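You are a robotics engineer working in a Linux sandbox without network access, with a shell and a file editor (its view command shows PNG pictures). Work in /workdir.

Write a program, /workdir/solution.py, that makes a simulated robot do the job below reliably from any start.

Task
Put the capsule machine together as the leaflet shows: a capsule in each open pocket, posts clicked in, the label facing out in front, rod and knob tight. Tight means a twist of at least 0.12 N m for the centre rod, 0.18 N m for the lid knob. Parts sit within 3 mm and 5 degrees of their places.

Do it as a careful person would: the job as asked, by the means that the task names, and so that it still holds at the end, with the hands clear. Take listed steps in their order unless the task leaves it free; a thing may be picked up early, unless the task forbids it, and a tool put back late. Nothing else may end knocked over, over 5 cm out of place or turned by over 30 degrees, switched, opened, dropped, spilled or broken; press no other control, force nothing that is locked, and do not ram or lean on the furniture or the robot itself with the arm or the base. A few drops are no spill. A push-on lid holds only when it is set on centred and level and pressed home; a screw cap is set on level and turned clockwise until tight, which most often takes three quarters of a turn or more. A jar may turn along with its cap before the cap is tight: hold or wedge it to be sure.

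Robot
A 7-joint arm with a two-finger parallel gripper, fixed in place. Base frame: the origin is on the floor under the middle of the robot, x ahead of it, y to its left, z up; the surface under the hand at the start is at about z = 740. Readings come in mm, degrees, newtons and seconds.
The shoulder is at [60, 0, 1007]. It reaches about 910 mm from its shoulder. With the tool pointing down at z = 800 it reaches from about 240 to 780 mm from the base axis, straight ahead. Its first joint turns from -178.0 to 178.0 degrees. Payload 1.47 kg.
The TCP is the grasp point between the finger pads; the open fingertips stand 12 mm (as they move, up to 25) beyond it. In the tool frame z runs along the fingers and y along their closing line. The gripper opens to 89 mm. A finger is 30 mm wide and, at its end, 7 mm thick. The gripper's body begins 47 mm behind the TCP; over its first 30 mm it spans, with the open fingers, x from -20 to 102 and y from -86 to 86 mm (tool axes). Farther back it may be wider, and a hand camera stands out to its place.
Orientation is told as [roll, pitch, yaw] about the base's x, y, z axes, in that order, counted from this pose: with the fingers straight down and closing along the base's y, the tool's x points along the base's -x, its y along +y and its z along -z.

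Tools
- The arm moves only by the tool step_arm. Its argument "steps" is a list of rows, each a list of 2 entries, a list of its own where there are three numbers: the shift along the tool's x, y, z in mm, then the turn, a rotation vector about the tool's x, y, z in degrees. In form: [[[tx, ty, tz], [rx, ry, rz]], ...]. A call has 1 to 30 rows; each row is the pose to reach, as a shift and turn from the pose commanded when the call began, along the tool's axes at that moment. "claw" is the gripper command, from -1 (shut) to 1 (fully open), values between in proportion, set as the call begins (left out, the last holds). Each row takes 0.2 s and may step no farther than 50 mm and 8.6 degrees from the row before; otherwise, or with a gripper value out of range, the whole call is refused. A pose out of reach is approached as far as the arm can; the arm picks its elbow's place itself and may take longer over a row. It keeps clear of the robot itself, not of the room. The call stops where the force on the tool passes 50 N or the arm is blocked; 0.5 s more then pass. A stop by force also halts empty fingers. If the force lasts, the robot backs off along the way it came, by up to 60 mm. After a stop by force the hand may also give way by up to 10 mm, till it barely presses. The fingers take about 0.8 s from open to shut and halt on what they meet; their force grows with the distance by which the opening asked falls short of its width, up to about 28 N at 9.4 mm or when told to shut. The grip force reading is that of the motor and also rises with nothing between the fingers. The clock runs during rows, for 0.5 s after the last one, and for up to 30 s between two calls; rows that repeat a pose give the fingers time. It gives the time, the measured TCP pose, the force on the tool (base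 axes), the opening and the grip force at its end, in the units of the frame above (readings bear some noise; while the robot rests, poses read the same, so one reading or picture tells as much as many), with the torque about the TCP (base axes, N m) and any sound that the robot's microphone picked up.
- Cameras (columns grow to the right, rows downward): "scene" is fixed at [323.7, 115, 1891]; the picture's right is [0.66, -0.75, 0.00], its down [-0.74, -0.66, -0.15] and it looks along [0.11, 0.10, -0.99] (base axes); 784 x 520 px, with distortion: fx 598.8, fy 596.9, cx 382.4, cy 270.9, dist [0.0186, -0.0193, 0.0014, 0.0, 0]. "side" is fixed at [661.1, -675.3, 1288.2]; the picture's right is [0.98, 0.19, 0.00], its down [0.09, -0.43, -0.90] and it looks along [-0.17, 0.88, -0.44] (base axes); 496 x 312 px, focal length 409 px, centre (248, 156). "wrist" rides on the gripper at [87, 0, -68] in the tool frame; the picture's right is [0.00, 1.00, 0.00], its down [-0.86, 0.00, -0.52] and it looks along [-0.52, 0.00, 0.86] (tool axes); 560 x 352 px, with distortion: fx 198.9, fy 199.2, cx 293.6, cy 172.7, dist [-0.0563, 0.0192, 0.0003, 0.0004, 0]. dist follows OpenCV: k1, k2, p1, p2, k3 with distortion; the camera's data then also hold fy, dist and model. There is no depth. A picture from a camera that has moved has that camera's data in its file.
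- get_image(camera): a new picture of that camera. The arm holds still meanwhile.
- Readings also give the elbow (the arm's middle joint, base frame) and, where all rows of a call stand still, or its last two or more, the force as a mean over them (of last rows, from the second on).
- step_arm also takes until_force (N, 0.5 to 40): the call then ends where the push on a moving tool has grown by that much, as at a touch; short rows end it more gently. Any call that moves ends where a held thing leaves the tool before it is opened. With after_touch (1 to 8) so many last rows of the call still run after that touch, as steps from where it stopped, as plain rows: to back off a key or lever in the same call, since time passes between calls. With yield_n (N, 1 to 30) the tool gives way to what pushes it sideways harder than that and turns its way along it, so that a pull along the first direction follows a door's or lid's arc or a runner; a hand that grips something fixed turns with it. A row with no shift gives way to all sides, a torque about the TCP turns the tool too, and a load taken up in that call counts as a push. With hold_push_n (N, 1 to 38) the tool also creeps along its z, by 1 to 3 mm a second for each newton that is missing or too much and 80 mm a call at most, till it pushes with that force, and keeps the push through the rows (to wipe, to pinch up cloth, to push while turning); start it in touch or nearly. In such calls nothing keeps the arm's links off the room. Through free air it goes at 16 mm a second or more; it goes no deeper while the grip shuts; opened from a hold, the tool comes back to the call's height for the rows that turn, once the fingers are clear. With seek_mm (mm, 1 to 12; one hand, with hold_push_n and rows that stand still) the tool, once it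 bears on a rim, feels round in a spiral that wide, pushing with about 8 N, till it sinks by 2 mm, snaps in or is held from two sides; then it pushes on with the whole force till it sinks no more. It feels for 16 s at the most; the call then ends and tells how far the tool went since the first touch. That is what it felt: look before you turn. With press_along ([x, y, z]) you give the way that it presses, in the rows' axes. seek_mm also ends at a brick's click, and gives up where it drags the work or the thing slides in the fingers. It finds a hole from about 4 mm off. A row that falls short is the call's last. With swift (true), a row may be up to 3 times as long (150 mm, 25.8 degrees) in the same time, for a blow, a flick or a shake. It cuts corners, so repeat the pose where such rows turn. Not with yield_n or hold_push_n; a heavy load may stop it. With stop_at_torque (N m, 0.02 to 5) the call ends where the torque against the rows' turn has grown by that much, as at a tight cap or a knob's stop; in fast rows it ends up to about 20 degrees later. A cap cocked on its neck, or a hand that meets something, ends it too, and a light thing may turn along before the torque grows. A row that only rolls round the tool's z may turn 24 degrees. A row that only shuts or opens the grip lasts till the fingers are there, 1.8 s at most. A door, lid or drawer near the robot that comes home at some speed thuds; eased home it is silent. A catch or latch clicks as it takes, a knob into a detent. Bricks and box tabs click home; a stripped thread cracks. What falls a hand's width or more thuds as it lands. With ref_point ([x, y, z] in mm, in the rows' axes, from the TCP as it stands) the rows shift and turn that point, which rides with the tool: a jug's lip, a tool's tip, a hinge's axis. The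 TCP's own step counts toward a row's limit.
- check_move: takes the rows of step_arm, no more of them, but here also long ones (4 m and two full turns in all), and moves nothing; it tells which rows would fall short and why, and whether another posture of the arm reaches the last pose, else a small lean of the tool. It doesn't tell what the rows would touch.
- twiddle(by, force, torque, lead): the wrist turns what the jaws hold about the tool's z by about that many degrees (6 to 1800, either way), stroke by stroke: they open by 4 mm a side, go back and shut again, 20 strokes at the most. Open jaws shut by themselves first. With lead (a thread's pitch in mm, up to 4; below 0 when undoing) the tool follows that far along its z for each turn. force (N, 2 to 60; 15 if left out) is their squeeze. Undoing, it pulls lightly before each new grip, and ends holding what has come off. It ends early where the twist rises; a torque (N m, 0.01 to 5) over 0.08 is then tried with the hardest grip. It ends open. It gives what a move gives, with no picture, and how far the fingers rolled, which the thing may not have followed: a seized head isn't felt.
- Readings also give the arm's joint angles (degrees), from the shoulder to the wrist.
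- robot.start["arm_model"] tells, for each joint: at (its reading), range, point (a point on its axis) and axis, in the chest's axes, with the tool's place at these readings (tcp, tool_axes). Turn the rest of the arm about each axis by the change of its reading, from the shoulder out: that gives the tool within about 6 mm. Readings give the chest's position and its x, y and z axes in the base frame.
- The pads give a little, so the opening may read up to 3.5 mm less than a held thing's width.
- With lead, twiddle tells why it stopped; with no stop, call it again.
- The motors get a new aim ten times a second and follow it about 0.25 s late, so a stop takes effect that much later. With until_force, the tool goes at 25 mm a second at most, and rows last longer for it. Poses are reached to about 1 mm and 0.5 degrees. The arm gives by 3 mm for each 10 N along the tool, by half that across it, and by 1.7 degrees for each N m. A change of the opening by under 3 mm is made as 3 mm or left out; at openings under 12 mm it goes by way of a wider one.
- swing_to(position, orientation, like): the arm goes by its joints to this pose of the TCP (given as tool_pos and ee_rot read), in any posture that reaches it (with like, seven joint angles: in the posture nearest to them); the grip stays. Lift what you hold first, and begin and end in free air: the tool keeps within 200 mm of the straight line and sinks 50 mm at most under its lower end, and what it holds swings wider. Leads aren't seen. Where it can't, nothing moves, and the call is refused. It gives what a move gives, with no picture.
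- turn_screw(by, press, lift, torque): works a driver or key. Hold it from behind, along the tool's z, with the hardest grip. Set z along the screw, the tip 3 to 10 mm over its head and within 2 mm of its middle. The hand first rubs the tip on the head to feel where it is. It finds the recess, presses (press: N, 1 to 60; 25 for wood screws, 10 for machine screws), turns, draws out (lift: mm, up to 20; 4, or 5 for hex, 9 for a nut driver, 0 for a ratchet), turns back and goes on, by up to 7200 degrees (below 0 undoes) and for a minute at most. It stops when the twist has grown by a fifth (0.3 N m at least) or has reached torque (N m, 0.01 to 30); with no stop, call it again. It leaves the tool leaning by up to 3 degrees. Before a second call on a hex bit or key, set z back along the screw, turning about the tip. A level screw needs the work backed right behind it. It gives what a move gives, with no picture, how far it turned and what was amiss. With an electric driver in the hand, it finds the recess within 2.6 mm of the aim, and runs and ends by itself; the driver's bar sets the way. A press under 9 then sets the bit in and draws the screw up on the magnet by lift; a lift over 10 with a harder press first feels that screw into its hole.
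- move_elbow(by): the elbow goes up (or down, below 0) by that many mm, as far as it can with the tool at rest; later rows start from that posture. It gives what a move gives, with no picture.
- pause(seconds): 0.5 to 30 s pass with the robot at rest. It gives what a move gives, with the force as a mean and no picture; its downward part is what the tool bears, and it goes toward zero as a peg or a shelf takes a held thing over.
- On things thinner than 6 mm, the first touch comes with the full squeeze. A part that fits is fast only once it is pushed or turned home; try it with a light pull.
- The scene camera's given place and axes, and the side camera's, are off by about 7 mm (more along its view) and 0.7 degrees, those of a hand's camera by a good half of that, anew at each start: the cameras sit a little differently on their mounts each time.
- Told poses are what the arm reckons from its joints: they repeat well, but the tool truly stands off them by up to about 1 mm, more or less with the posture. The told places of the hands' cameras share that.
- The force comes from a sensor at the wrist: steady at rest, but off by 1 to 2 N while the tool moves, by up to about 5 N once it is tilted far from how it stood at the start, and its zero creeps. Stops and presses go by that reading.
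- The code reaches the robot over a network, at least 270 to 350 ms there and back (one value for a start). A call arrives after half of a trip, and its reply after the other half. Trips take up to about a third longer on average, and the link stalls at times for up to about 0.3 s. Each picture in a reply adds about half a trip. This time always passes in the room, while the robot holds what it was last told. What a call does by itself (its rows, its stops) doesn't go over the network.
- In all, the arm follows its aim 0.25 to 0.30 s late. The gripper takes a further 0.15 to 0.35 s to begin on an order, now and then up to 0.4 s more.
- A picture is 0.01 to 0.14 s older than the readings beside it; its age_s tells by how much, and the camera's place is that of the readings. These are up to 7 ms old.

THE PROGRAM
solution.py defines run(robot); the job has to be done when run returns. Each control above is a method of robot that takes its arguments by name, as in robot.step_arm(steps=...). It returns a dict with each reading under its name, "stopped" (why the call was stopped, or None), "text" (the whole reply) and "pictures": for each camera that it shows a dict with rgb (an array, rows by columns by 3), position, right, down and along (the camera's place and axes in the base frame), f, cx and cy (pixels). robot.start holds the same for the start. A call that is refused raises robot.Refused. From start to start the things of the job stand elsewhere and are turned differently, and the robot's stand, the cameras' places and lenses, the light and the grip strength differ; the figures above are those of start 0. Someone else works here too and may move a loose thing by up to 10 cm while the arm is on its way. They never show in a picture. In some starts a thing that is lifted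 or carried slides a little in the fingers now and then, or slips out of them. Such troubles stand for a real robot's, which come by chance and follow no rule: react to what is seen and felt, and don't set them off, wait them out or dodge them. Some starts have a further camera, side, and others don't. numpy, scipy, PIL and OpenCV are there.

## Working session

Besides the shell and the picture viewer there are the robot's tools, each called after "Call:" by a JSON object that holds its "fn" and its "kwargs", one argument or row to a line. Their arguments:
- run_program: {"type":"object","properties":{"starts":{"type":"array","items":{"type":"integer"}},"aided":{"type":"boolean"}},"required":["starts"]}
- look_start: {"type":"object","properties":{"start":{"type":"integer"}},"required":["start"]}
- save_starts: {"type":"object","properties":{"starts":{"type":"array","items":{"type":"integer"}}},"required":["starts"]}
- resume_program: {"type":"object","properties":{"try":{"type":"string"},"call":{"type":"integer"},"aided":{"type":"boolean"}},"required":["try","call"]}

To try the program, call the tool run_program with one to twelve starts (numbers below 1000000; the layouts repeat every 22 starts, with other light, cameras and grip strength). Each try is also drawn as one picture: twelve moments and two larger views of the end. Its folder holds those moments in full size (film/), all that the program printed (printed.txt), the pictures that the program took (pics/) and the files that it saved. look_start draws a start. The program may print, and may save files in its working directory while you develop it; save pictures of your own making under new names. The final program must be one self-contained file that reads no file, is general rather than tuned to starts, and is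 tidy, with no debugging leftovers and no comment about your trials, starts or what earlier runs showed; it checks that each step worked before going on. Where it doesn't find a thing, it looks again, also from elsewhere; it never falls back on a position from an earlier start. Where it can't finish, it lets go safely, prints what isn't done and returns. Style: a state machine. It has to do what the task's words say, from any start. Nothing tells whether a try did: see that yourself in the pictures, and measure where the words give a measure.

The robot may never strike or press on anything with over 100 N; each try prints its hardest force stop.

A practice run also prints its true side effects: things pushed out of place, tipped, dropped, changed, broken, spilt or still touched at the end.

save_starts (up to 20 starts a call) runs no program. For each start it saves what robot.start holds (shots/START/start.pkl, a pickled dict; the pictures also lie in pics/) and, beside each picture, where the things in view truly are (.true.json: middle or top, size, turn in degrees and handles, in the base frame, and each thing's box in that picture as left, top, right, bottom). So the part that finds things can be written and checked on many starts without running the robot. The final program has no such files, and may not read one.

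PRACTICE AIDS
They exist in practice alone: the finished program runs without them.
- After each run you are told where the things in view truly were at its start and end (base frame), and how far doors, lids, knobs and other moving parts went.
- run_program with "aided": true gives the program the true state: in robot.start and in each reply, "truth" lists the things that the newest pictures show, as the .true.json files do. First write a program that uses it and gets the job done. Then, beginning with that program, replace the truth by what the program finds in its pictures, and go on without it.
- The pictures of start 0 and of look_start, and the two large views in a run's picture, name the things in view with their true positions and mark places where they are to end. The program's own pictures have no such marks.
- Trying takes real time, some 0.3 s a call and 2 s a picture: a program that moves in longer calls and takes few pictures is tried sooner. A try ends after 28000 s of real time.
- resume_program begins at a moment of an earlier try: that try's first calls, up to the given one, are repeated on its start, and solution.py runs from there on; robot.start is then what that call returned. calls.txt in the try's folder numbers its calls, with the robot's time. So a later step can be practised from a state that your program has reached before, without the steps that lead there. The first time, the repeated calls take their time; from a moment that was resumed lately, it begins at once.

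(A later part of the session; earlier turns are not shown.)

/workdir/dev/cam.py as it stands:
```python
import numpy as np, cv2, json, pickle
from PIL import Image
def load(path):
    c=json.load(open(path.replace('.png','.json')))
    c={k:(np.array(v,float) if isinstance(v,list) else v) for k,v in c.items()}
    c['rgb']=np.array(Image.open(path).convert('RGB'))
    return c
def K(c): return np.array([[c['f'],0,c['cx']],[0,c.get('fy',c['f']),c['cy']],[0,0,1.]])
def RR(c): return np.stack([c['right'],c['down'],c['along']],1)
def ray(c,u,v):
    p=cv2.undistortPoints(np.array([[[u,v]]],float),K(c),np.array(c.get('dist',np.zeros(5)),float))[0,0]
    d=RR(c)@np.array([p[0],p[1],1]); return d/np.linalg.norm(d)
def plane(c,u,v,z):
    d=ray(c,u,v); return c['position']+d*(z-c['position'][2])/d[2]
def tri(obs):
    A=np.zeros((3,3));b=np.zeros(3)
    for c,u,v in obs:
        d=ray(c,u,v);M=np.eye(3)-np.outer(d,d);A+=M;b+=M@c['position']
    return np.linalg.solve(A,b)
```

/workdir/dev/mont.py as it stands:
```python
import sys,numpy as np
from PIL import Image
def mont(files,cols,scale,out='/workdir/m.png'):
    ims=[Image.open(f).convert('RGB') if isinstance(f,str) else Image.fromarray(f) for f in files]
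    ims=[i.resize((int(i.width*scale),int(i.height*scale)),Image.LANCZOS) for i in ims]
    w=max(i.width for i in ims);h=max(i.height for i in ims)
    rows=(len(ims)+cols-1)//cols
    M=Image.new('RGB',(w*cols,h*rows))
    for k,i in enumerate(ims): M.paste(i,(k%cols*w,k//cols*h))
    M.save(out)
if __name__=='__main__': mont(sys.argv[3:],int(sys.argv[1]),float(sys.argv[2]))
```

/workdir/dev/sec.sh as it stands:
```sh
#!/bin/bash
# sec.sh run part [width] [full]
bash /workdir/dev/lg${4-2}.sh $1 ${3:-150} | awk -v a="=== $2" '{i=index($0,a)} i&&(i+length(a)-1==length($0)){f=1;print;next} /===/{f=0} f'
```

```bash
cd /workdir && cat dev/src/6_plan.py
```

```text
# ---------------------------------------------------------------- choosing a grip

class Handling:
    """How a shape is gripped and set in."""

    def __init__(self, widths, floor, catches, holds=(), handle=(0, 0), draw=25, proud=0.0, torque=None):
        self.widths = widths      # the width between the jaws for each yaw of the hand, the best first
        self.floor = floor        # how low on the standing part the fingertips go
        self.catches = catches    # heights over its place at which it may catch on a rim
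        self.holds = holds        # point, yaw and width of further grips, for when it lies awkwardly
        self.handle = handle      # where on it the fingers meet
        self.draw = draw          # how far it is first lifted straight up
        self.proud = proud        # how high it stands before it is clicked or screwed home
        self.torque = torque      # the twist, in N m, from which on it is tight


HANDLING = {
    DRAWER: Handling({0: 6, 90: 31.6}, 52, (90, 6), [((0, 0, 62), 0, 6), ((0, 0, 60), 90, 31.6),
                                                     ((0, 0, 18), 90, 38.4)]),
    MECHANISM: Handling({0: 28.6, 180: 28.6}, 41, (58, 50),
                        [((0, 2, 45), 0, 28.6), ((0, 2, 7), 0, 28.6), ((0, 0, 32), 90, 59), ((0, -10, 35), 90, 60)],
                        handle=(0, 2)),
    DECK: Handling({yaw: 20 for yaw in range(0, 360, 90)}, 8, (6,)),
    WHEEL: Handling({0: 29}, 13, (23,)),
    BRUSH: Handling({90: 6, 270: 6, 0: 35.4, 180: 35.4}, 22, (13,),
                    [((2, 0, 30), 0, 35.4), ((0, 0, 17.7), 90, 37.8), ((12, 50, 7), 0, 13), ((12, -50, 7), 0, 13)],
                    handle=(2, 0)),
    CAPSULE: Handling({0: 29.5}, 13.5, (10,), [((0, 0, z), 0, 29.5 if z > 18 else 31) for z in (8, 12, 16, 19)]),
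    ROD: Handling({0: 7.5}, 132, (52, 45, 37), [((0, 0, 92), 0, 7), ((0, 0, 71), 0, 22)],
                  draw=44, proud=6.3, torque=0.12),
    POST: Handling({0: 18}, 86, (12,), [((0, 0, z), 0, 18) for z in (95, 60, 35)], proud=2.0),
    PANE: Handling({0: 3, 180: 3}, 75, (100,),
                   [((x, 0, z), 0, 3) for x, z in [(0, 88), (-50, 88), (50, 88), *oblong(56, 12, y=44)]]),
    LID: Handling({yaw: 38 for yaw in range(0, 180, 36)}, 13.5, (38, 7)),
    KNOB: Handling({0: 28}, 4, (12.4,), [((0, 0, z), 0, 28) for z in (7, 11, 15)], proud=4.4, torque=0.18),
}


class Grip:
    """The hand at a hold on a part, with the point of the pads that lies aside and inset from their tip."""

    def __init__(self, shape, hold, width, aside=0.0, inset=0.0, cost=0.0):
        self.width, self.cost = width, cost
        self.wide, self.loose = (width + 11 + 3 * (width > 4), max(width + 7, 14)) if width else (0, 0)
        self.pinch = frame(aside, 0, tip_length(width) - inset)
        self.tool = hold @ POINT_DOWN @ inverse(self.pinch)
        points = carry(inverse(self.tool), shape.skin)
        self.depth = tip_length(width) - points[abs(points[:, 0]) < 25, 2].min()


@lru_cache(maxsize=None)
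def grips(shape):
    """All grips that keep the hand clear of the part itself, the most trusted first."""
    handling, found = HANDLING[shape], []
    inset = min(15, (shape.height - handling.floor) / 2)
    tilts = [0] if shape is CAPSULE else range(-60, 61, 5)
    for tilt, (yaw, width) in itertools.product(tilts, handling.widths.items()):
        aside = (15 - inset) * min(1, abs(tilt) / 25)    # a leaning finger holds with its lower corner
        height = handling.floor + heading(abs(tilt)) @ [inset, 15 - aside, 0]
        cost = 0.15 * abs(tilt) + 2 * (tilt != 0) + 4 * (width != next(iter(handling.widths.values())))
        found.append(Grip(shape, frame(*handling.handle, height, yaw, tilt), width, -np.sign(tilt) * aside, inset, cost))
    for (point, yaw, width), turn, tilt, (aside, inset) in itertools.product(
            handling.holds, (0, 180), range(-135, 136, 15), [(0, 13), (0, 7), (0, 3), (-9, 6), (9, 6)]):
        if not turn or shape in (MECHANISM, BRUSH, PANE):
            cost = 12 + 0.05 * abs(tilt) + 0.2 * abs(aside) - 0.3 * inset + 8 * (inset < 5)
            found.append(Grip(shape, frame(*point, yaw + turn, tilt), width, aside, inset, cost))
    clear = [grip for grip in found if shape.distance(carry(grip.tool, hand(grip.wide).skin)).min() > 0.3
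             and hand(grip.width + 2).distance(carry(inverse(grip.tool), shape.skin)).min() > 0]
    return sorted(clear, key=lambda grip: grip.cost)


def look_alikes(pose, symmetry):
    if not symmetry and tilt_of(pose) > 3:    # start a round thing from where its y axis is level
        pose = pose @ frame(yaw=np.degrees(np.arctan2(pose[2, 1], pose[2, 0])))
    return [pose @ frame(yaw=turn) for turn in np.arange(0, 360, 360 / (symmetry or 24))]


def best_station(kinematics, poses, grip, opening, rise, things):
    """Of a part's poses, the one that leaves most room to the hand as it holds, lifts and backs off."""
    best = -np.inf, None
    points = np.vstack([hand(opening).skin, hand(grip.width).skin[::3]])
    tools = np.array(poses) @ grip.tool
    poses = np.array(poses)[(tools[:, 2, :3] @ points.T).min(1) + tools[:, 2, 3] > TABLE + 0.5]
    if not len(poses):
        return best
    paths = np.stack([*(frame(z=k * rise) @ poses @ grip.tool for k in (0, 0.5, 1)),
                      *(poses @ grip.tool @ frame(z=-k * (grip.depth + 20)) for k in (0.3, 0.6, 1))], 1)
    joints, margins = kinematics.solve(paths.reshape(-1, 4, 4))
    for pose, path, angles, margin in zip(poses, paths, joints.reshape(-1, 6, 7), margins.reshape(-1, 6)):
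        if margin.min() < -1.5 or np.ptp(angles[:, 6]) > 90:
            continue
        ease = np.interp(margin.min(), [-1.5, 3, 20], [-6, 0.5, 4]) - 0.005 * abs(angles[0, 6])
        if ease + 8 > best[0] and room_for(points, path[:1], things)[0] > 0.5:
            room = min(room_for(points, path, things).min(), kinematics.room(angles, things).min() - 15, 8)
            if room > 0.5 and ease + room_worth(room) > best[0]:
                best = ease + room_worth(room), pose
    return best


def room_worth(room):
    return np.interp(room, [0, 2, 8], [-4, 4, 8])


def choose_grip(kinematics, shape, options, sources, targets, rise, things):
    """Of some grips, the one that serves best at both ends, with its source and target."""
    best = -np.inf, None
    for grip in options:
        if best[1] and grip.cost > min(best[1][0].cost + 10, 24 - best[0]):
            break
        taking, source = best_station(kinematics, sources, grip, grip.wide, HANDLING[shape].draw, things)
        if taking + 12 - grip.cost > best[0]:
            giving, target = best_station(kinematics, targets, grip, grip.loose, rise, things)
            if taking + giving - grip.cost > best[0]:
                best = taking + giving - grip.cost, (grip, source, target)
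    return best[1]


def free_spots(table, shoulder, things, near, count=3):
    """Points on the table with much room round them, in easy reach and not far from a point."""
    grid = table_grid(table, 25, 80)
    room = distance_to(grid + 10 * UP, things, 130)
    reach = np.linalg.norm((grid - shoulder)[:, :2], axis=1)
    worth = room - 0.08 * np.linalg.norm(grid - near, axis=1) - 0.5 * np.maximum(abs(reach - 560) - 70, 0)
    spots = []
    for _ in range(count):
        spots.append(grid[worth.argmax()])
        worth[np.linalg.norm(grid - spots[-1], axis=1) < 100] = -np.inf
    return spots


def laid_on(shape, point, attitude):
    """The pose in which a part with this attitude rests on a point."""
    points = carry(attitude, shape.skin)
    return shifted(attitude, point - [*points[:, :2].mean(0), points[:, 2].min()])


def flattened(shape, pose, things):
    """The nearest pose in which a part rests level on one of its sides."""
    side = max((*pose[:3, :3].T, *-pose[:3, :3].T), key=lambda axis: axis[2])
    attitude = twist([0, 0, 0, *Rotation.align_vectors([UP], [side])[0].as_rotvec(degrees=True)]) @ pose
    if shape is ROD:    # it rests on its collar and its longer end
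        attitude = frame(yaw=bearing(pose[:3, 2]), pitch=95.3)
    return laid_on(shape, grounded([carry(pose, shape.skin).mean(0)], things)[0], attitude)


def fingertips_on(shape):
    """The shut fingers set on a part's top, upright or leaning on one corner."""
    return [Grip(shape, frame(0, 0, shape.height, yaw, tilt), 0, -15 * np.sign(tilt))
            for tilt in sorted(range(-40, 41, 5), key=abs) for yaw in (0, 180)]


# ---------------------------------------------------------------- sliding a part
# A pane that lies flat is wider than the jaws open. So it is slid part way over the table's edge,
# where one pad gets under it and tips it up about its foot till both fingers get round it.

LEDGE = 21.0    # how far the pane's middle stays within the table's edge
RAISING_LEAN = 45.0
RAISING_OPENING = 34.0
RAISING_WAY = [(116, 15), (112, -7), (88, -8.5), (83, 10)]    # distance and elevation of the lower pad's tip


def ledges(table, shoulder):
    """Points along the table's near edge for the middle of a pane that overhangs it."""
    a, b = min(table_sides(table), key=lambda side: np.linalg.norm(sum(side) / 2 - shoulder[:2]))
    return [carry(frame(*point, TABLE, bearing(b - a)), [0, LEDGE - inside(table, point), 0])
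            for point in np.linspace(a, b, 35)[4:-4]]


class Raising:
    """How a pane that lies over the table's edge is tipped up, and how much play that leaves the arm."""

    def __init__(self, kinematics, table, flat, grip, things):
        pivot = frame(*flat[:2, 3], TABLE, bearing(flat[:3, 2]) + 90)
        left, right = (inside(table, carry(pivot, [x, -PANE.height, 0])) for x in (-48, 48))
        self.grip, self.play = grip, -min(left, right) - 15
        self.pane = pivot @ frame(z=1.5, roll=RAISING_LEAN) @ frame(yaw=180 * (flat[2, 1] < 0))
        tool = self.pane @ grip.tool
        pad = carry(tool, [0, -np.sign(tool[2, 1]) * RAISING_OPENING / 2, tip_length(RAISING_OPENING)])
        aside = np.clip(left - right, -48, 48)    # toward the corner that overhangs more
        self.way = [shifted(tool, carry(pivot @ frame(roll=-elevation), [aside, -distance, 0]) - pad)
                    for distance, elevation in RAISING_WAY] + [shifted(tool, aside * pivot[:3, 0])]
        if self.play > 0:
            joints, margins = kinematics.solve([*self.way, tool, tool @ frame(z=-45)])
            points = np.vstack([carry(pose, hand(RAISING_OPENING).skin) for pose in self.way])
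            self.play = min(margins.min(), kinematics.room(joints, things).min() - 15, 90 - np.ptp(joints[:, 6]),
                            distance_to(points, things, 40).min() - 10,
                            *(-2 * inside(table, point) for point in points[points[:, 2] < TABLE + 4]))


def roomy_routes(table, kinematics, things, skin, start, ends):
    """For each of ends, the cost and the route that leave most room to a flat part, the hand and the arm."""
    grid = np.vstack([start, *ends, table_grid(table, 20, 25)])
    points = grid[:, None] + thinned(skin, 100) - start
    points[..., 2] = TABLE + 3
    reach = np.linalg.norm((grid - kinematics.shoulder)[:, :2], axis=1)
    joints = kinematics.solve([frame(*point) @ POINT_DOWN for point in grid])[0]
    room = np.min([distance_to(points, things, 25).min(1), [inside(table, point) / 2 for point in grid],
                   distance_to(grid + 120 * UP, things) - 45, kinematics.room(joints, things),
                   (reach - 240) / 2, (780 - reach) / 2], 0)
    steps = cdist(grid[:, :2], grid[:, :2])
    weights = (steps < 46) * (steps + 1) * (1 + (np.maximum(25 - room, 0) / 8) ** 4)
    costs, before = dijkstra(weights, indices=0, return_predecessors=True)
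    routes = [[index + 1] for index in range(len(ends))]
    for route in routes:
        while before[route[0]] >= 0:
            route.insert(0, before[route[0]])
    return sorted(((costs[route[-1]], grid[route]) for route in routes), key=lambda option: option[0])


def sliding_moves(route, turn=0.0):
    """Moves that take a part along a route and turn it at the end. As it turns it goes round in small
    circles, since the table then holds it back less."""
    corners = [frame(*point[:2]) for point in route]
    corners += [frame(*(route[-1] + 12 * heading(15 * yaw))[:2], yaw=yaw)
                for yaw in np.linspace(0, turn, int(abs(turn) / 2.5))]
    way = [pose for a, b in zip(corners, corners[1:]) for pose in between(a, b, 12, 5)]
    return np.array([corners[0], *way]) @ inverse(corners[0])


def pressing_way(kinematics, moves, point, opening, things):
    """Tool poses that keep the fingertips on a point of a sliding part, for as many of its moves as may be."""
    best = -np.inf, []
    for tilt, yaw in itertools.product((0, 25, -25, 45, -45), range(0, 360, 30 if opening else 15)):
        tools = moves @ frame(*point, yaw, tilt) @ POINT_DOWN @ frame(15 * np.sign(tilt), 0, -tip_length(opening))
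        joints, margins = kinematics.solve(tools, fold=180)
        if margins[:5].min() < 0:
            continue
        room = np.minimum(room_for(hand(opening).skin, frame(z=10) @ tools, things), kinematics.room(joints, things) - 12)
        is_free = (margins > 0) & (room > np.clip(room[0] - 1, 2, 10))
        count = np.argmin([*is_free & (abs(np.diff(joints[:, 6], prepend=joints[0, 6])) < 90), False])
        worth = count - 0.2 * abs(tilt) + 0.5 * min(room[0], 12) + 0.2 * min(margins[0], 10)
        best = (worth, tools[:count]) if count >= min(len(moves), 5) and worth > best[0] else best
    return best[1]


def hindrance(skin, moves, things):
    """How many of a sliding part's moves lead through things, tall ones above all."""
    points, total = np.array([carry(move, thinned(skin, 80)) for move in moves]), 0
    for height, weight in ((3, 1), (28, 5)):
        points[..., 2] = TABLE + height
        total += weight * (distance_to(points, things, 5).min(1) < 3).sum()
    return total
```

```bash
cd /workdir && cat dev/src/5_arm.py; cat dev/t15.py; cat dev/zoom.py
```

```text
# ---------------------------------------------------------------- the arm

WIDE_OPEN = 88.8
TRAVEL_ROOM = 30.0
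UNREACHED = -999.0


class Setback(Exception):
    """A step did not go as it should."""


class Kinematics:
    """The arm's joints, for many poses at a time."""

    def __init__(self, start):
        model = start["arm_model"]
        chest, tool = np.eye(4), np.eye(4)
        chest[:3] = np.c_[np.transpose(start["chest axes"]), start["chest position"]]
        tool[:3] = np.c_[np.transpose(model["tool_axes"]), model["tcp"]]
        self.tool = chest @ tool
        self.rest, self.limits = np.array(model["at"]), np.array(model["range"])
        self.points = carry(chest, model["point"])
        self.axes = unit(np.array(model["axis"]) @ chest[:3, :3].T)
        self.shoulder = self.points[0]

    def azimuth(self, point):
        return bearing(point - self.shoulder)

    def forward(self, joints):
        """Tool poses, and a point and the direction of each joint's axis."""
        turn, shift = np.tile(np.eye(3), (len(joints), 1, 1)), np.zeros((len(joints), 3))
        points, axes = [], []
        for point, axis, angles in zip(self.points, self.axes, (joints - self.rest).T):
            points.append(turn @ point + shift)
            axes.append(turn @ axis)
            turn = turn @ Rotation.from_rotvec(np.outer(angles, axis), degrees=True).as_matrix()
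            shift = points[-1] - turn @ point
        poses = np.tile(np.eye(4), (len(joints), 1, 1))
        poses[:, :3, :3], poses[:, :3, 3] = turn, shift
        return poses @ self.tool, np.stack(points, 1), np.stack(axes, 1)

    def solve(self, poses, fold=170):
        """Joint angles with the elbow up, and how many degrees they keep from their limits."""
        poses = np.array(poses)
        joints = np.tile([0.0, 20, 0, 100, 0, 60, 0], (len(poses), 1))
        joints[:, 0] = self.azimuth(poses[:, :3, 3] - 200 * poses[:, :3, 2])
        yaws = np.arctan2(-poses[:, 1, 0] - poses[:, 0, 1], poses[:, 1, 1] - poses[:, 0, 0])
        joints[:, 6] = (joints[:, 0] - np.degrees(yaws)) % 360 - 180
        free = [0, 1, 3, 4, 5, 6]
        for _ in range(25):
            now, points, axes = self.forward(joints)
            turn = Rotation.from_matrix(poses[:, :3, :3] @ now[:, :3, :3].transpose(0, 2, 1)).as_rotvec()
            miss = np.c_[(poses - now)[:, :3, 3] / 300, turn]
            if abs(miss).max() < 1e-3:
                break
            slopes = np.dstack([np.cross(axes, now[:, None, :3, 3] - points) / 300, axes])[:, free]
            stiffness = slopes @ slopes.transpose(0, 2, 1) + 1e-4 * np.eye(6)
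            step = np.degrees(np.linalg.solve(stiffness, slopes @ miss[..., None])[..., 0])
            joints[:, free] += step / np.maximum(abs(step).max(1, keepdims=True) / 20, 1)
            joints[:, 3] = np.maximum(joints[:, 3], 28)
        joints[:, 6] = (joints[:, 6] + 180) % 360 - 180
        low, high = self.limits.T.copy()
        low[1], high[3] = -38, fold    # short of the robot's body
        low[[3, 5]] = 33, 2            # and of a stretched elbow and wrist
        margin = np.minimum(joints - low, high - joints).min(1) - 2
        return joints, np.where(abs(miss).max(1) < 3e-3, margin, UNREACHED)

    def room(self, joints, things):
        """Distance from the wrist and the forearm to things and to the table."""
        _, points, axes = self.forward(joints)
        wrist, flange = points[:, 5], points[:, 6]
        middles = np.stack([*(wrist - k * axes[:, 4] for k in range(0, 300, 60)),
                            *(flange - k * axes[:, 6] for k in (0, 50, 100)),
                            *(wrist + k * axes[:, 5] for k in (-40, 40))], 1)
        return np.minimum(distance_to(middles, things), middles[..., 2] - TABLE).min(1) - 55


def joint_path(first, last):
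    return np.linspace(first, last, int(abs((last - first) * [3, 2, 1, 2, 1, 1, 1]).max() / 7) + 2)


def room_for(points, tools, things):
    """For each tool pose, the distance from points that ride on it to things and to the table."""
    tools = np.array(tools)
    moved = points @ tools[:, :3, :3].transpose(0, 2, 1) + tools[:, None, :3, 3]
    return np.minimum(distance_to(moved, things, TRAVEL_ROOM + 5), moved[..., 2] - TABLE).min(1)


class Arm:
    def __init__(self, robot):
        self.robot = robot
        self.kinematics = Kinematics(robot.start)
        self.gripped = 0.0    # the width of the part that is being carried
        self.sounds = ""
        self.is_wary = False    # things may not be where they are believed to be
        self.take_note(robot.start)
        self.aim = self.pose    # the commanded pose, from which rows count
        self.camera = Camera()
        self.camera.mount = inverse(self.pose) @ Picture(robot.start["pictures"]["wrist"], self.camera).told

    def take_note(self, reply):
        self.reply = reply
        self.pose = frame(*reply["tool_pos"], *reply["ee_rot"][::-1]) @ POINT_DOWN
        self.joints = np.array(reply["joint angles"])
        self.opening = reply["gripper_width"]
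        self.stopped = reply["stopped"] or ""
        self.sounds += " ".join(line for line in reply["text"].splitlines() if line.startswith("heard"))
        if self.gripped and ("left the tool" in self.stopped or self.opening < 0.4 * self.gripped):
            self.gripped, self.aim = 0.0, self.pose
            raise Setback("it slipped out of the fingers")

    def picture(self):
        return Picture(self.robot.get_image(camera="wrist")["pictures"]["wrist"], self.camera, self.opening)

    def follow(self, poses, opening=None, **options):
        """Goes through poses and tells whether it got to the last without being stopped."""
        if opening is not None:
            options["claw"] = float(np.clip(2 * opening / WIDE_OPEN - 1, -1, 1))
        for first in range(0, len(poses), 30):
            changes = [inverse(self.aim) @ pose for pose in poses[first:first + 30]]
            rows = [[change[:3, 3].round(3).tolist(), turn_of(change).round(3).tolist()] for change in changes]
            self.take_note(self.robot.step_arm(steps=rows, **options))
            self.aim = self.aim @ changes[-1]
            distance, angle = gap(self.aim, self.pose)
            if self.stopped or "hold_push_n" in options or distance > 5 or angle > 3:
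                self.aim = self.pose
                return False
        return True

    def move(self, target, step=25.0, **options):
        return self.follow(between(self.aim, target, step, 6), **options)

    def set_jaws(self, opening):
        self.follow([self.aim], opening)

    def call(self, control, **arguments):
        self.take_note(getattr(self.robot, control)(**arguments))
        self.aim = self.pose

    def torque_about(self, axis):
        """The torque on the tool about the upright line through a pose."""
        lever = (self.pose - axis)[:3, 3] / 1000
        return self.reply["moment"][2] + np.cross(lever, self.reply["ft_force"])[2]

    def swing(self, joints, target):
        """Goes by the joints, in legs short enough to stay near the straight line."""
        legs = int(abs(joints[0] - self.joints[0]) // 70) + 1
        stations = np.linspace(self.joints, joints, legs + 1)[1:]
        for station, pose in zip(stations, [*self.kinematics.forward(stations)[0][:-1], target]):
            try:
                self.call("swing_to", position=pose[:3, 3].tolist(), orientation=angles_of(pose @ POINT_DOWN),
                          like=station.tolist())
            except self.robot.Refused:
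                return False
            if self.stopped or gap(pose, self.pose)[0] > 8:
                return False
            self.aim = pose
        return True

    def glide(self, joints, target):
        """Goes the way of a swing, but gently, row by row."""
        first = self.posture_at(self.aim)
        poses = [*self.kinematics.forward(joint_path(first, joints))[0][1:-1], target]
        return self.follow([row for a, b in zip([self.aim, *poses], poses) for row in between(a, b, 35, 8)])

    def lift_elbow(self):
        """Long runs of rows can leave the elbow low at one side, where the arm moves poorly."""
        usual, margin = self.kinematics.solve([self.pose])
        now, high = self.kinematics.forward(np.vstack([self.joints, usual]))[1][:, 3, 2]
        if margin[0] > UNREACHED and high > now + 15:
            self.call("move_elbow", by=high - now)

    def posture_at(self, pose):
        """Joint angles for a pose near the present one."""
        (joints,), (margin,) = self.kinematics.solve([pose])
        joints[6] += 360 * np.round((self.joints[6] - joints[6]) / 360)
        return joints if margin > UNREACHED and abs(joints - self.joints).max() < 75 else self.joints

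    def raised(self, pose, level):
        """A pose lifted to a level and drawn in as far as the reach demands, with its joints."""
        inward = -heading(self.kinematics.azimuth(pose[:3, 3]))
        lift = max(level - pose[2, 3], 0)
        poses = [shifted(pose, lift * UP + k * inward) for k in np.r_[0:lift + 11:10, -10:-60:-10]]
        joints, margin = self.kinematics.solve(poses)
        reached = margin > np.clip(self.kinematics.solve([pose])[1][0] - 2, UNREACHED, -1)
        first = np.argmax(reached)
        return (poses[first], joints[first]) if reached[first] else (None, None)

    def rise_to(self, level):
        pose = self.raised(self.aim, min(level, TABLE + 450))[0]
        if pose is not None:
            self.move(pose)
        self.lift_elbow()

    def travel(self, target, things, load=np.zeros((0, 3))):
        """Goes to a pose over the things, as low as leaves room for the arm, the hand and its load."""
        skin = hand(self.opening).skin
        points = np.vstack([skin, load])

        def is_free(riders, a, b, wanted):
            room = room_for(riders, [a, *between(a, b, 15, 5)], things)
            return room.min() > min(room[0], room[-1], wanted) - 1.5

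        distance, angle = gap(self.aim, target)
        if distance < 120 and angle < 30 and is_free(points, self.aim, target, 15):
            near = abs(self.kinematics.solve([target])[0][0, 6] - self.joints[6]) < 90
            if near and self.move(target):
                return
        for level in min(self.aim[2, 3], target[2, 3]) + np.arange(0, 450, 25):
            start, (end, last) = self.raised(self.aim, level)[0], self.raised(target, level)
            if start is None or end is None:
                continue
            path = joint_path(self.posture_at(start), last)
            if (self.kinematics.room(path, things).min() > 15
                    and room_for(points, self.kinematics.forward(path)[0], things).min() > TRAVEL_ROOM
                    and is_free(skin, end, target, 0)):
                break
        else:
            self.rise_to(self.aim[2, 3] + 80)
            raise Setback("there is no free way for the arm")
        if gap(self.aim, start)[0] > 1 and not self.move(start, 35):
            raise Setback(f"the arm was stopped as it rose: {self.stopped}")
        usual, other = (self.glide, self.swing) if self.gripped else (self.swing, self.glide)
        if not usual(last, end) and ("force" in self.stopped or "blocked" in self.stopped or not other(last, end)):
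            raise Setback(f"the arm was stopped on its way: {self.stopped}")
        self.lift_elbow()
        care = {"until_force": 15} if self.is_wary else {}
        if gap(end, target)[0] > 0.1 and not self.move(target, **care):
            raise Setback(f"the arm was stopped as it came down: {self.stopped}")

    def viewpoint(self, point, distance, yaw, things, pitches=(0, 20, 40, 55, 70), unlike=()):
        """A free pose that aims the camera at a point, as near to a yaw as may be and unlike some pictures."""
        options = sorted(itertools.product(range(-180, 180, 15), pitches),
                         key=lambda option: abs(option[0]) + 0.8 * abs(option[1] - pitches[0]))
        sight = frame(*carry(self.camera.mount, [0, -0.1 * distance, distance]))
        points = hand(WIDE_OPEN).skin
        for rise in (0, 50, 100, 160):
            poses = [frame(*(point + rise * UP), yaw + turn, pitch) @ POINT_DOWN @ inverse(sight)
                     for turn, pitch in options]
            for pose, joints, margin in zip(poses, *self.kinematics.solve(poses)):
                if (margin > 3 and joints[3] < 158 and self.kinematics.room(joints[None], things)[0] > 20
                        and room_for(points, [pose], things)[0] > 20
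                        and (rise > 100 or all(gap(pose @ self.camera.mount, p.pose)[0] > 60 for p in unlike))):
                    return pose
        raise Setback("there is no place to look from")

    def look_at(self, point, distance, yaw, things, **options):
        self.travel(self.viewpoint(point, distance, yaw, things, **options), things)
        return self.picture()


# t15.py part run... : replay way_round from the search result, against the truth
import sys;sys.path.insert(0,'/workdir/dev')
from ev import *
import ev
ev.log=lambda *a:None
for s in sys.argv[2:]:
  r=Run(s.replace('_','_start'));last=None
  for i,e in enumerate(r.ev):
    if e['tag']=='search' and e['fits']: last=e
    if e['tag']=='confirm' and sys.argv[1] in e['part'] and (i+1==len(r.ev) or r.ev[i+1]['tag']!='confirm'):
        j=job_at(r,e['n']);p=j.part;p.pose=last['fits'][0][1];pics=group(r,e['n'],'confirm')
        pose,q=j.scene.way_round(pics,p)
        T=[t for x in r.ev[i-2:i+1] for t in (x['truth'] or []) if sys.argv[1] in t['name']]
        m=carry(pose,p.shape.middle) if pose is not None else np.zeros(3)
        t=min(T,key=lambda t:np.linalg.norm(t['centre']-m),default=None)
        qs=[round(j.scene.likeliest(pics,p,[f],[])[1],2) for f in flips(p.shape,pose)] if pose is not None and q>.5 else ''
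        print(s,e['n'],f'{q:.2f}',pose is not None and show(pose),m.round(),np.array(qs),t and (t['centre'],t['yaw'],t['tilt']),flush=True)
# zoom.py cols half run:n[:tag] ... : crops round the fitted pose, raw and overlaid
import sys;sys.path.insert(0,'/workdir/dev')
from ev import *
ims=[];h=int(sys.argv[2]);R={}
for a in sys.argv[3:]:
    s,n,*t=a.split(':');r=R.setdefault(s,None) or Run(s.replace('_','_start'));R[s]=r
    e=[e for e in r.ev if e['n']==int(n) and e['fits'] and (not t or e['tag']==t[0])][-1];p=r.pic(int(n));sh,pose=e['fits'][0];sh=SHAPES[sh]
    u,v=p.project(carry(pose,sh.middle)[None])[0].astype(int);k=max(2,round(190/h))
    for f in ([],[(sh,pose)]):
        im=cv2.copyMakeBorder(overlay(p,f,k),*[h*k]*4,0)[v*k:(v+2*h)*k,u*k:(u+2*h)*k].copy();im=cv2.resize(im,(380,380));cv2.putText(im,a,(4,16),0,.5,(255,255,0),1);ims.append(im)
c=int(sys.argv[1])
while len(ims)%c: ims.append(ims[0]*0)
cv2.imwrite('/workdir/m.png',np.vstack([np.hstack(ims[i:i+c]) for i in range(0,len(ims),c)])[...,::-1])
```

```bash
cd /workdir && cat dev/ev.py | head -70; bash dev/sec.sh 032_start115 "lid knob" 170 | head -60
```

```text
import glob,sys,json,time,pickle
exec('\n'.join(open(f).read() for f in sorted(glob.glob('/workdir/dev/src/*.py'))))
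exec(open('/workdir/dev/debug.py').read())
print=_print
def log(s,*a): print(s)
from cam import load
from mont import mont
np.set_printoptions(precision=2,suppress=True,linewidth=200)
class Run:
    def __init__(s,name):
        s.d=glob.glob(f'/workdir/runs/{name}' if '_' in name else f'/workdir/runs/{name}_*')[0];s.ev=pickle.load(open(s.d+'/ev.pkl','rb'))
        s.files=sorted(glob.glob(s.d+'/pics/*wrist.png'));s.pos=np.array([json.load(open(f[:-3]+'json'))['position'] for f in s.files])
        s.cam=Camera(s.ev[0]['mount']);s.cam.correction=s.ev[-1]['corr']
    def e(s,n): return [e for e in s.ev if e['n']==n][-1]
    def pic(s,n):
        e=s.e(n);i=np.linalg.norm(s.pos-e['told'][:3,3],axis=1).argmin();return Picture(load(s.files[i]),s.cam,e['opening'])
    def raw(s,i,o=88.8): return Picture(load(s.files[i]),s.cam,o)
    def things(s,n): return [(SHAPES[a],b) for a,b in s.e(n)['things']]
    def cp(s,i=0): return {p['name']:p for p in pickle.load(open(sorted(glob.glob(s.d+'/cp*.pkl'))[i],'rb'))['parts']}
def ortho(p,pose,x0,x1,y0,y1,k=6):
    X,Y=np.meshgrid(np.arange(x0,x1,1/k),np.arange(y1,y0,-1/k));px=p.project(carry(pose,np.dstack([X,Y,0*X]))).astype(np.float32)
    im=np.clip(cv2.remap(p.rgb,px[...,0],px[...,1],cv2.INTER_CUBIC)*125,0,255).astype(np.uint8)
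    for x in range(-200,200,10):
        for y in range(-200,300,10):
            if x0<x<x1 and y0<y<y1: cv2.circle(im,(int((x-x0)*k),int((y1-y)*k)),2 if x%50==0 and y%50==0 else 1,(255,0,255),-1)
    return im
def job_at(r,n):
    """a Job without robot, in the state of event n"""
    e=r.e(n);cps=sorted(glob.glob(r.d+'/cp*.pkl'),key=lambda f:int(f.split('cp')[-1][:-4]))
    st=pickle.load(open([f for f in cps if int(f.split('cp')[-1][:-4])<n][-1],'rb'))
    j=Job.__new__(Job);j.scene=sc=Scene();j.arm=a=Arm.__new__(Arm);a.kinematics=Kinematics.__new__(Kinematics);vars(a.kinematics).update(st['kin']);a.camera=r.cam
    sc.table=e['table'];j.random=np.random.default_rng(0);j.decoys=[];j.setbacks=j.mishaps=0;j.misfit=False
    for p in sc.everything:
        d=[d for d in (e.get('parts') or st['parts']) if d['name']==p.name][0];vars(p).update({k:v for k,v in d.items() if k not in('place','symmetry')})
    sc.fixtures+=[(SURROUNDINGS,frame(*(a_+b)/2,TABLE,bearing(b-a_)-90)) for a_,b in table_sides(sc.table)[:2]]
    j.part=[p for p in sc.parts if p.name==e['part']][0]
    if 'parts' not in e:
        L=[p for p in sc.everything if p.pose is not None and p is not j.part]
        if len(L)==len(e['things']):
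            for p,(a_,b) in zip(L,e['things']): p.pose=b
    return j
def group(r,n,tag):
    """pictures logged with one log line"""
    i=[k for k,e in enumerate(r.ev) if e['n']==n and e['tag']==tag][0];ns=[n]
    while i>0 and r.ev[i-1]['tag']==tag and len(ns)<{'search':6,'confirm':3}.get(tag,2) and abs(r.ev[i-1]['n']-ns[0])<7: i-=1;ns.insert(0,r.ev[i]['n'])
    return [r.pic(k) for k in ns]
947@2306 === lid knob
953@2319 tip q .88 [-.3 .8 -.1 / 0 0 0]
953@2319 plan grip [0 0 28.8 / 0 0 0] pinch [ . 16.] 
956@2327 close q .77 change [.7 -.4 0 / 0 0 0] at [353.9 -396.9 740 / 0 0 120]
960@2335 FORCED transit
960@2335 grip w 27.6 F [0, 0, -.5] miss [-.3  .   .1]
961@2337 lifted F [-.1, -.1, -1.4]
963@2342 DROP up 275 side 168
964@2344   ! step_arm heard: thud
lid knob: it slipped out of the fingers
974@2359 machine q .61 [-.1 -.2 0 / 0 0 -.1]
983@2376 placed q .11 [.1 .6 2.2 / 0 0 0]
983@2376 search .52 .60 .42 [410.7 -288.1 752.2 / 35.2 56.6 160.2]
993@2418 confirm .49 [393 -266.3 754 / 46.6 90 0]
lid knob: what looked like it is something else
1000@2433 machine q .56 [-.3 -.1 0 / 0 0 -.3]
1009@2454 search .34 .52 .61 [499.9 511.2 754 / 90 -14.5 -89.3]
lid knob: there is no free way for the arm
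1025@2509 machine q .63 [-.1 -.1 0 / 0 0 -.2]
1034@2533 search .37 .40 .36 [403.5 -278.9 740 / 0 0 0]
1047@2582 confirm .45 [395.2 -267.8 754 / 55.9 90 0]
lid knob: what looked like it is something else
1054@2594 machine q .63 [-.3 -.4 0 / 0 0 -.1]
1064@2628 search .23 .30 .50 [190.1 201.6 754 / 90 65.2 -168.6]
1075@2674 confirm .23 [174.6 196.6 761.2 / -180 88.5 -138.9]
lid knob: what looked like it is something else
1082@2689 machine q .53 [-.1 -.5 0 / 0 0 -.1]
1095@2732 search .31 .36 .47 [913.4 -407.1 760.1 / 78 -62.6 12.4]
1106@2782 confirm .26 [927.7 -412.3 762.3 / -180 0 -180]
lid knob: what looked like it is something else
1113@2798 machine q .62 [-.2 -.1 0 / 0 0 -.2]
1123@2834 search .25 .31 .42 [650.6 -317.1 762.5 / 56.5 -17.7 95.7]
1136@2890 confirm .21 [662.7 -303.1 754 / 46.1 90 0]
lid knob: what looked like it is something else
1143@2905 machine q .65 [-.2 -.2 0 / 0 0 0]
1151@2925 search .25 .35 .54 [195.3 201.5 765.1 / 101.2 59.1 -166.9]
1158@2962 confirm .21 [193.7 207.7 754 / -125.8 90 0]
lid knob: what looked like it is something else
1165@2977 machine q .53 [-.2 -.3 0 / 0 0 -.2]
lid knob: there is no free way for the arm
1179@3010 machine q .63 [-.3 -.1 0 / 0 0 -.2]
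1188@3036 search .31 .43 .27 [518.8 510.1 761.3 / -97.8 64 -7.5]
1188@3036 confirm .42 [518.8 510.1 761.5 / 97.4 -64 172.9]
lid knob: what looked like it is something else
1194@3069 machine q .64 [-.2 -.1 0 / 0 0 0]
1205@3107 search .25 .34 .49 [221 215.3 740 / 0 0 -159.4]
1215@3153 confirm .17 [221.2 219.1 754 / -179.2 90 0]
lid knob: what looked like it is something else
1215@3153 SKIPPED lid knob
The capsule machine is assembled.
END calls 1216 clock 3161 cpu 415
```

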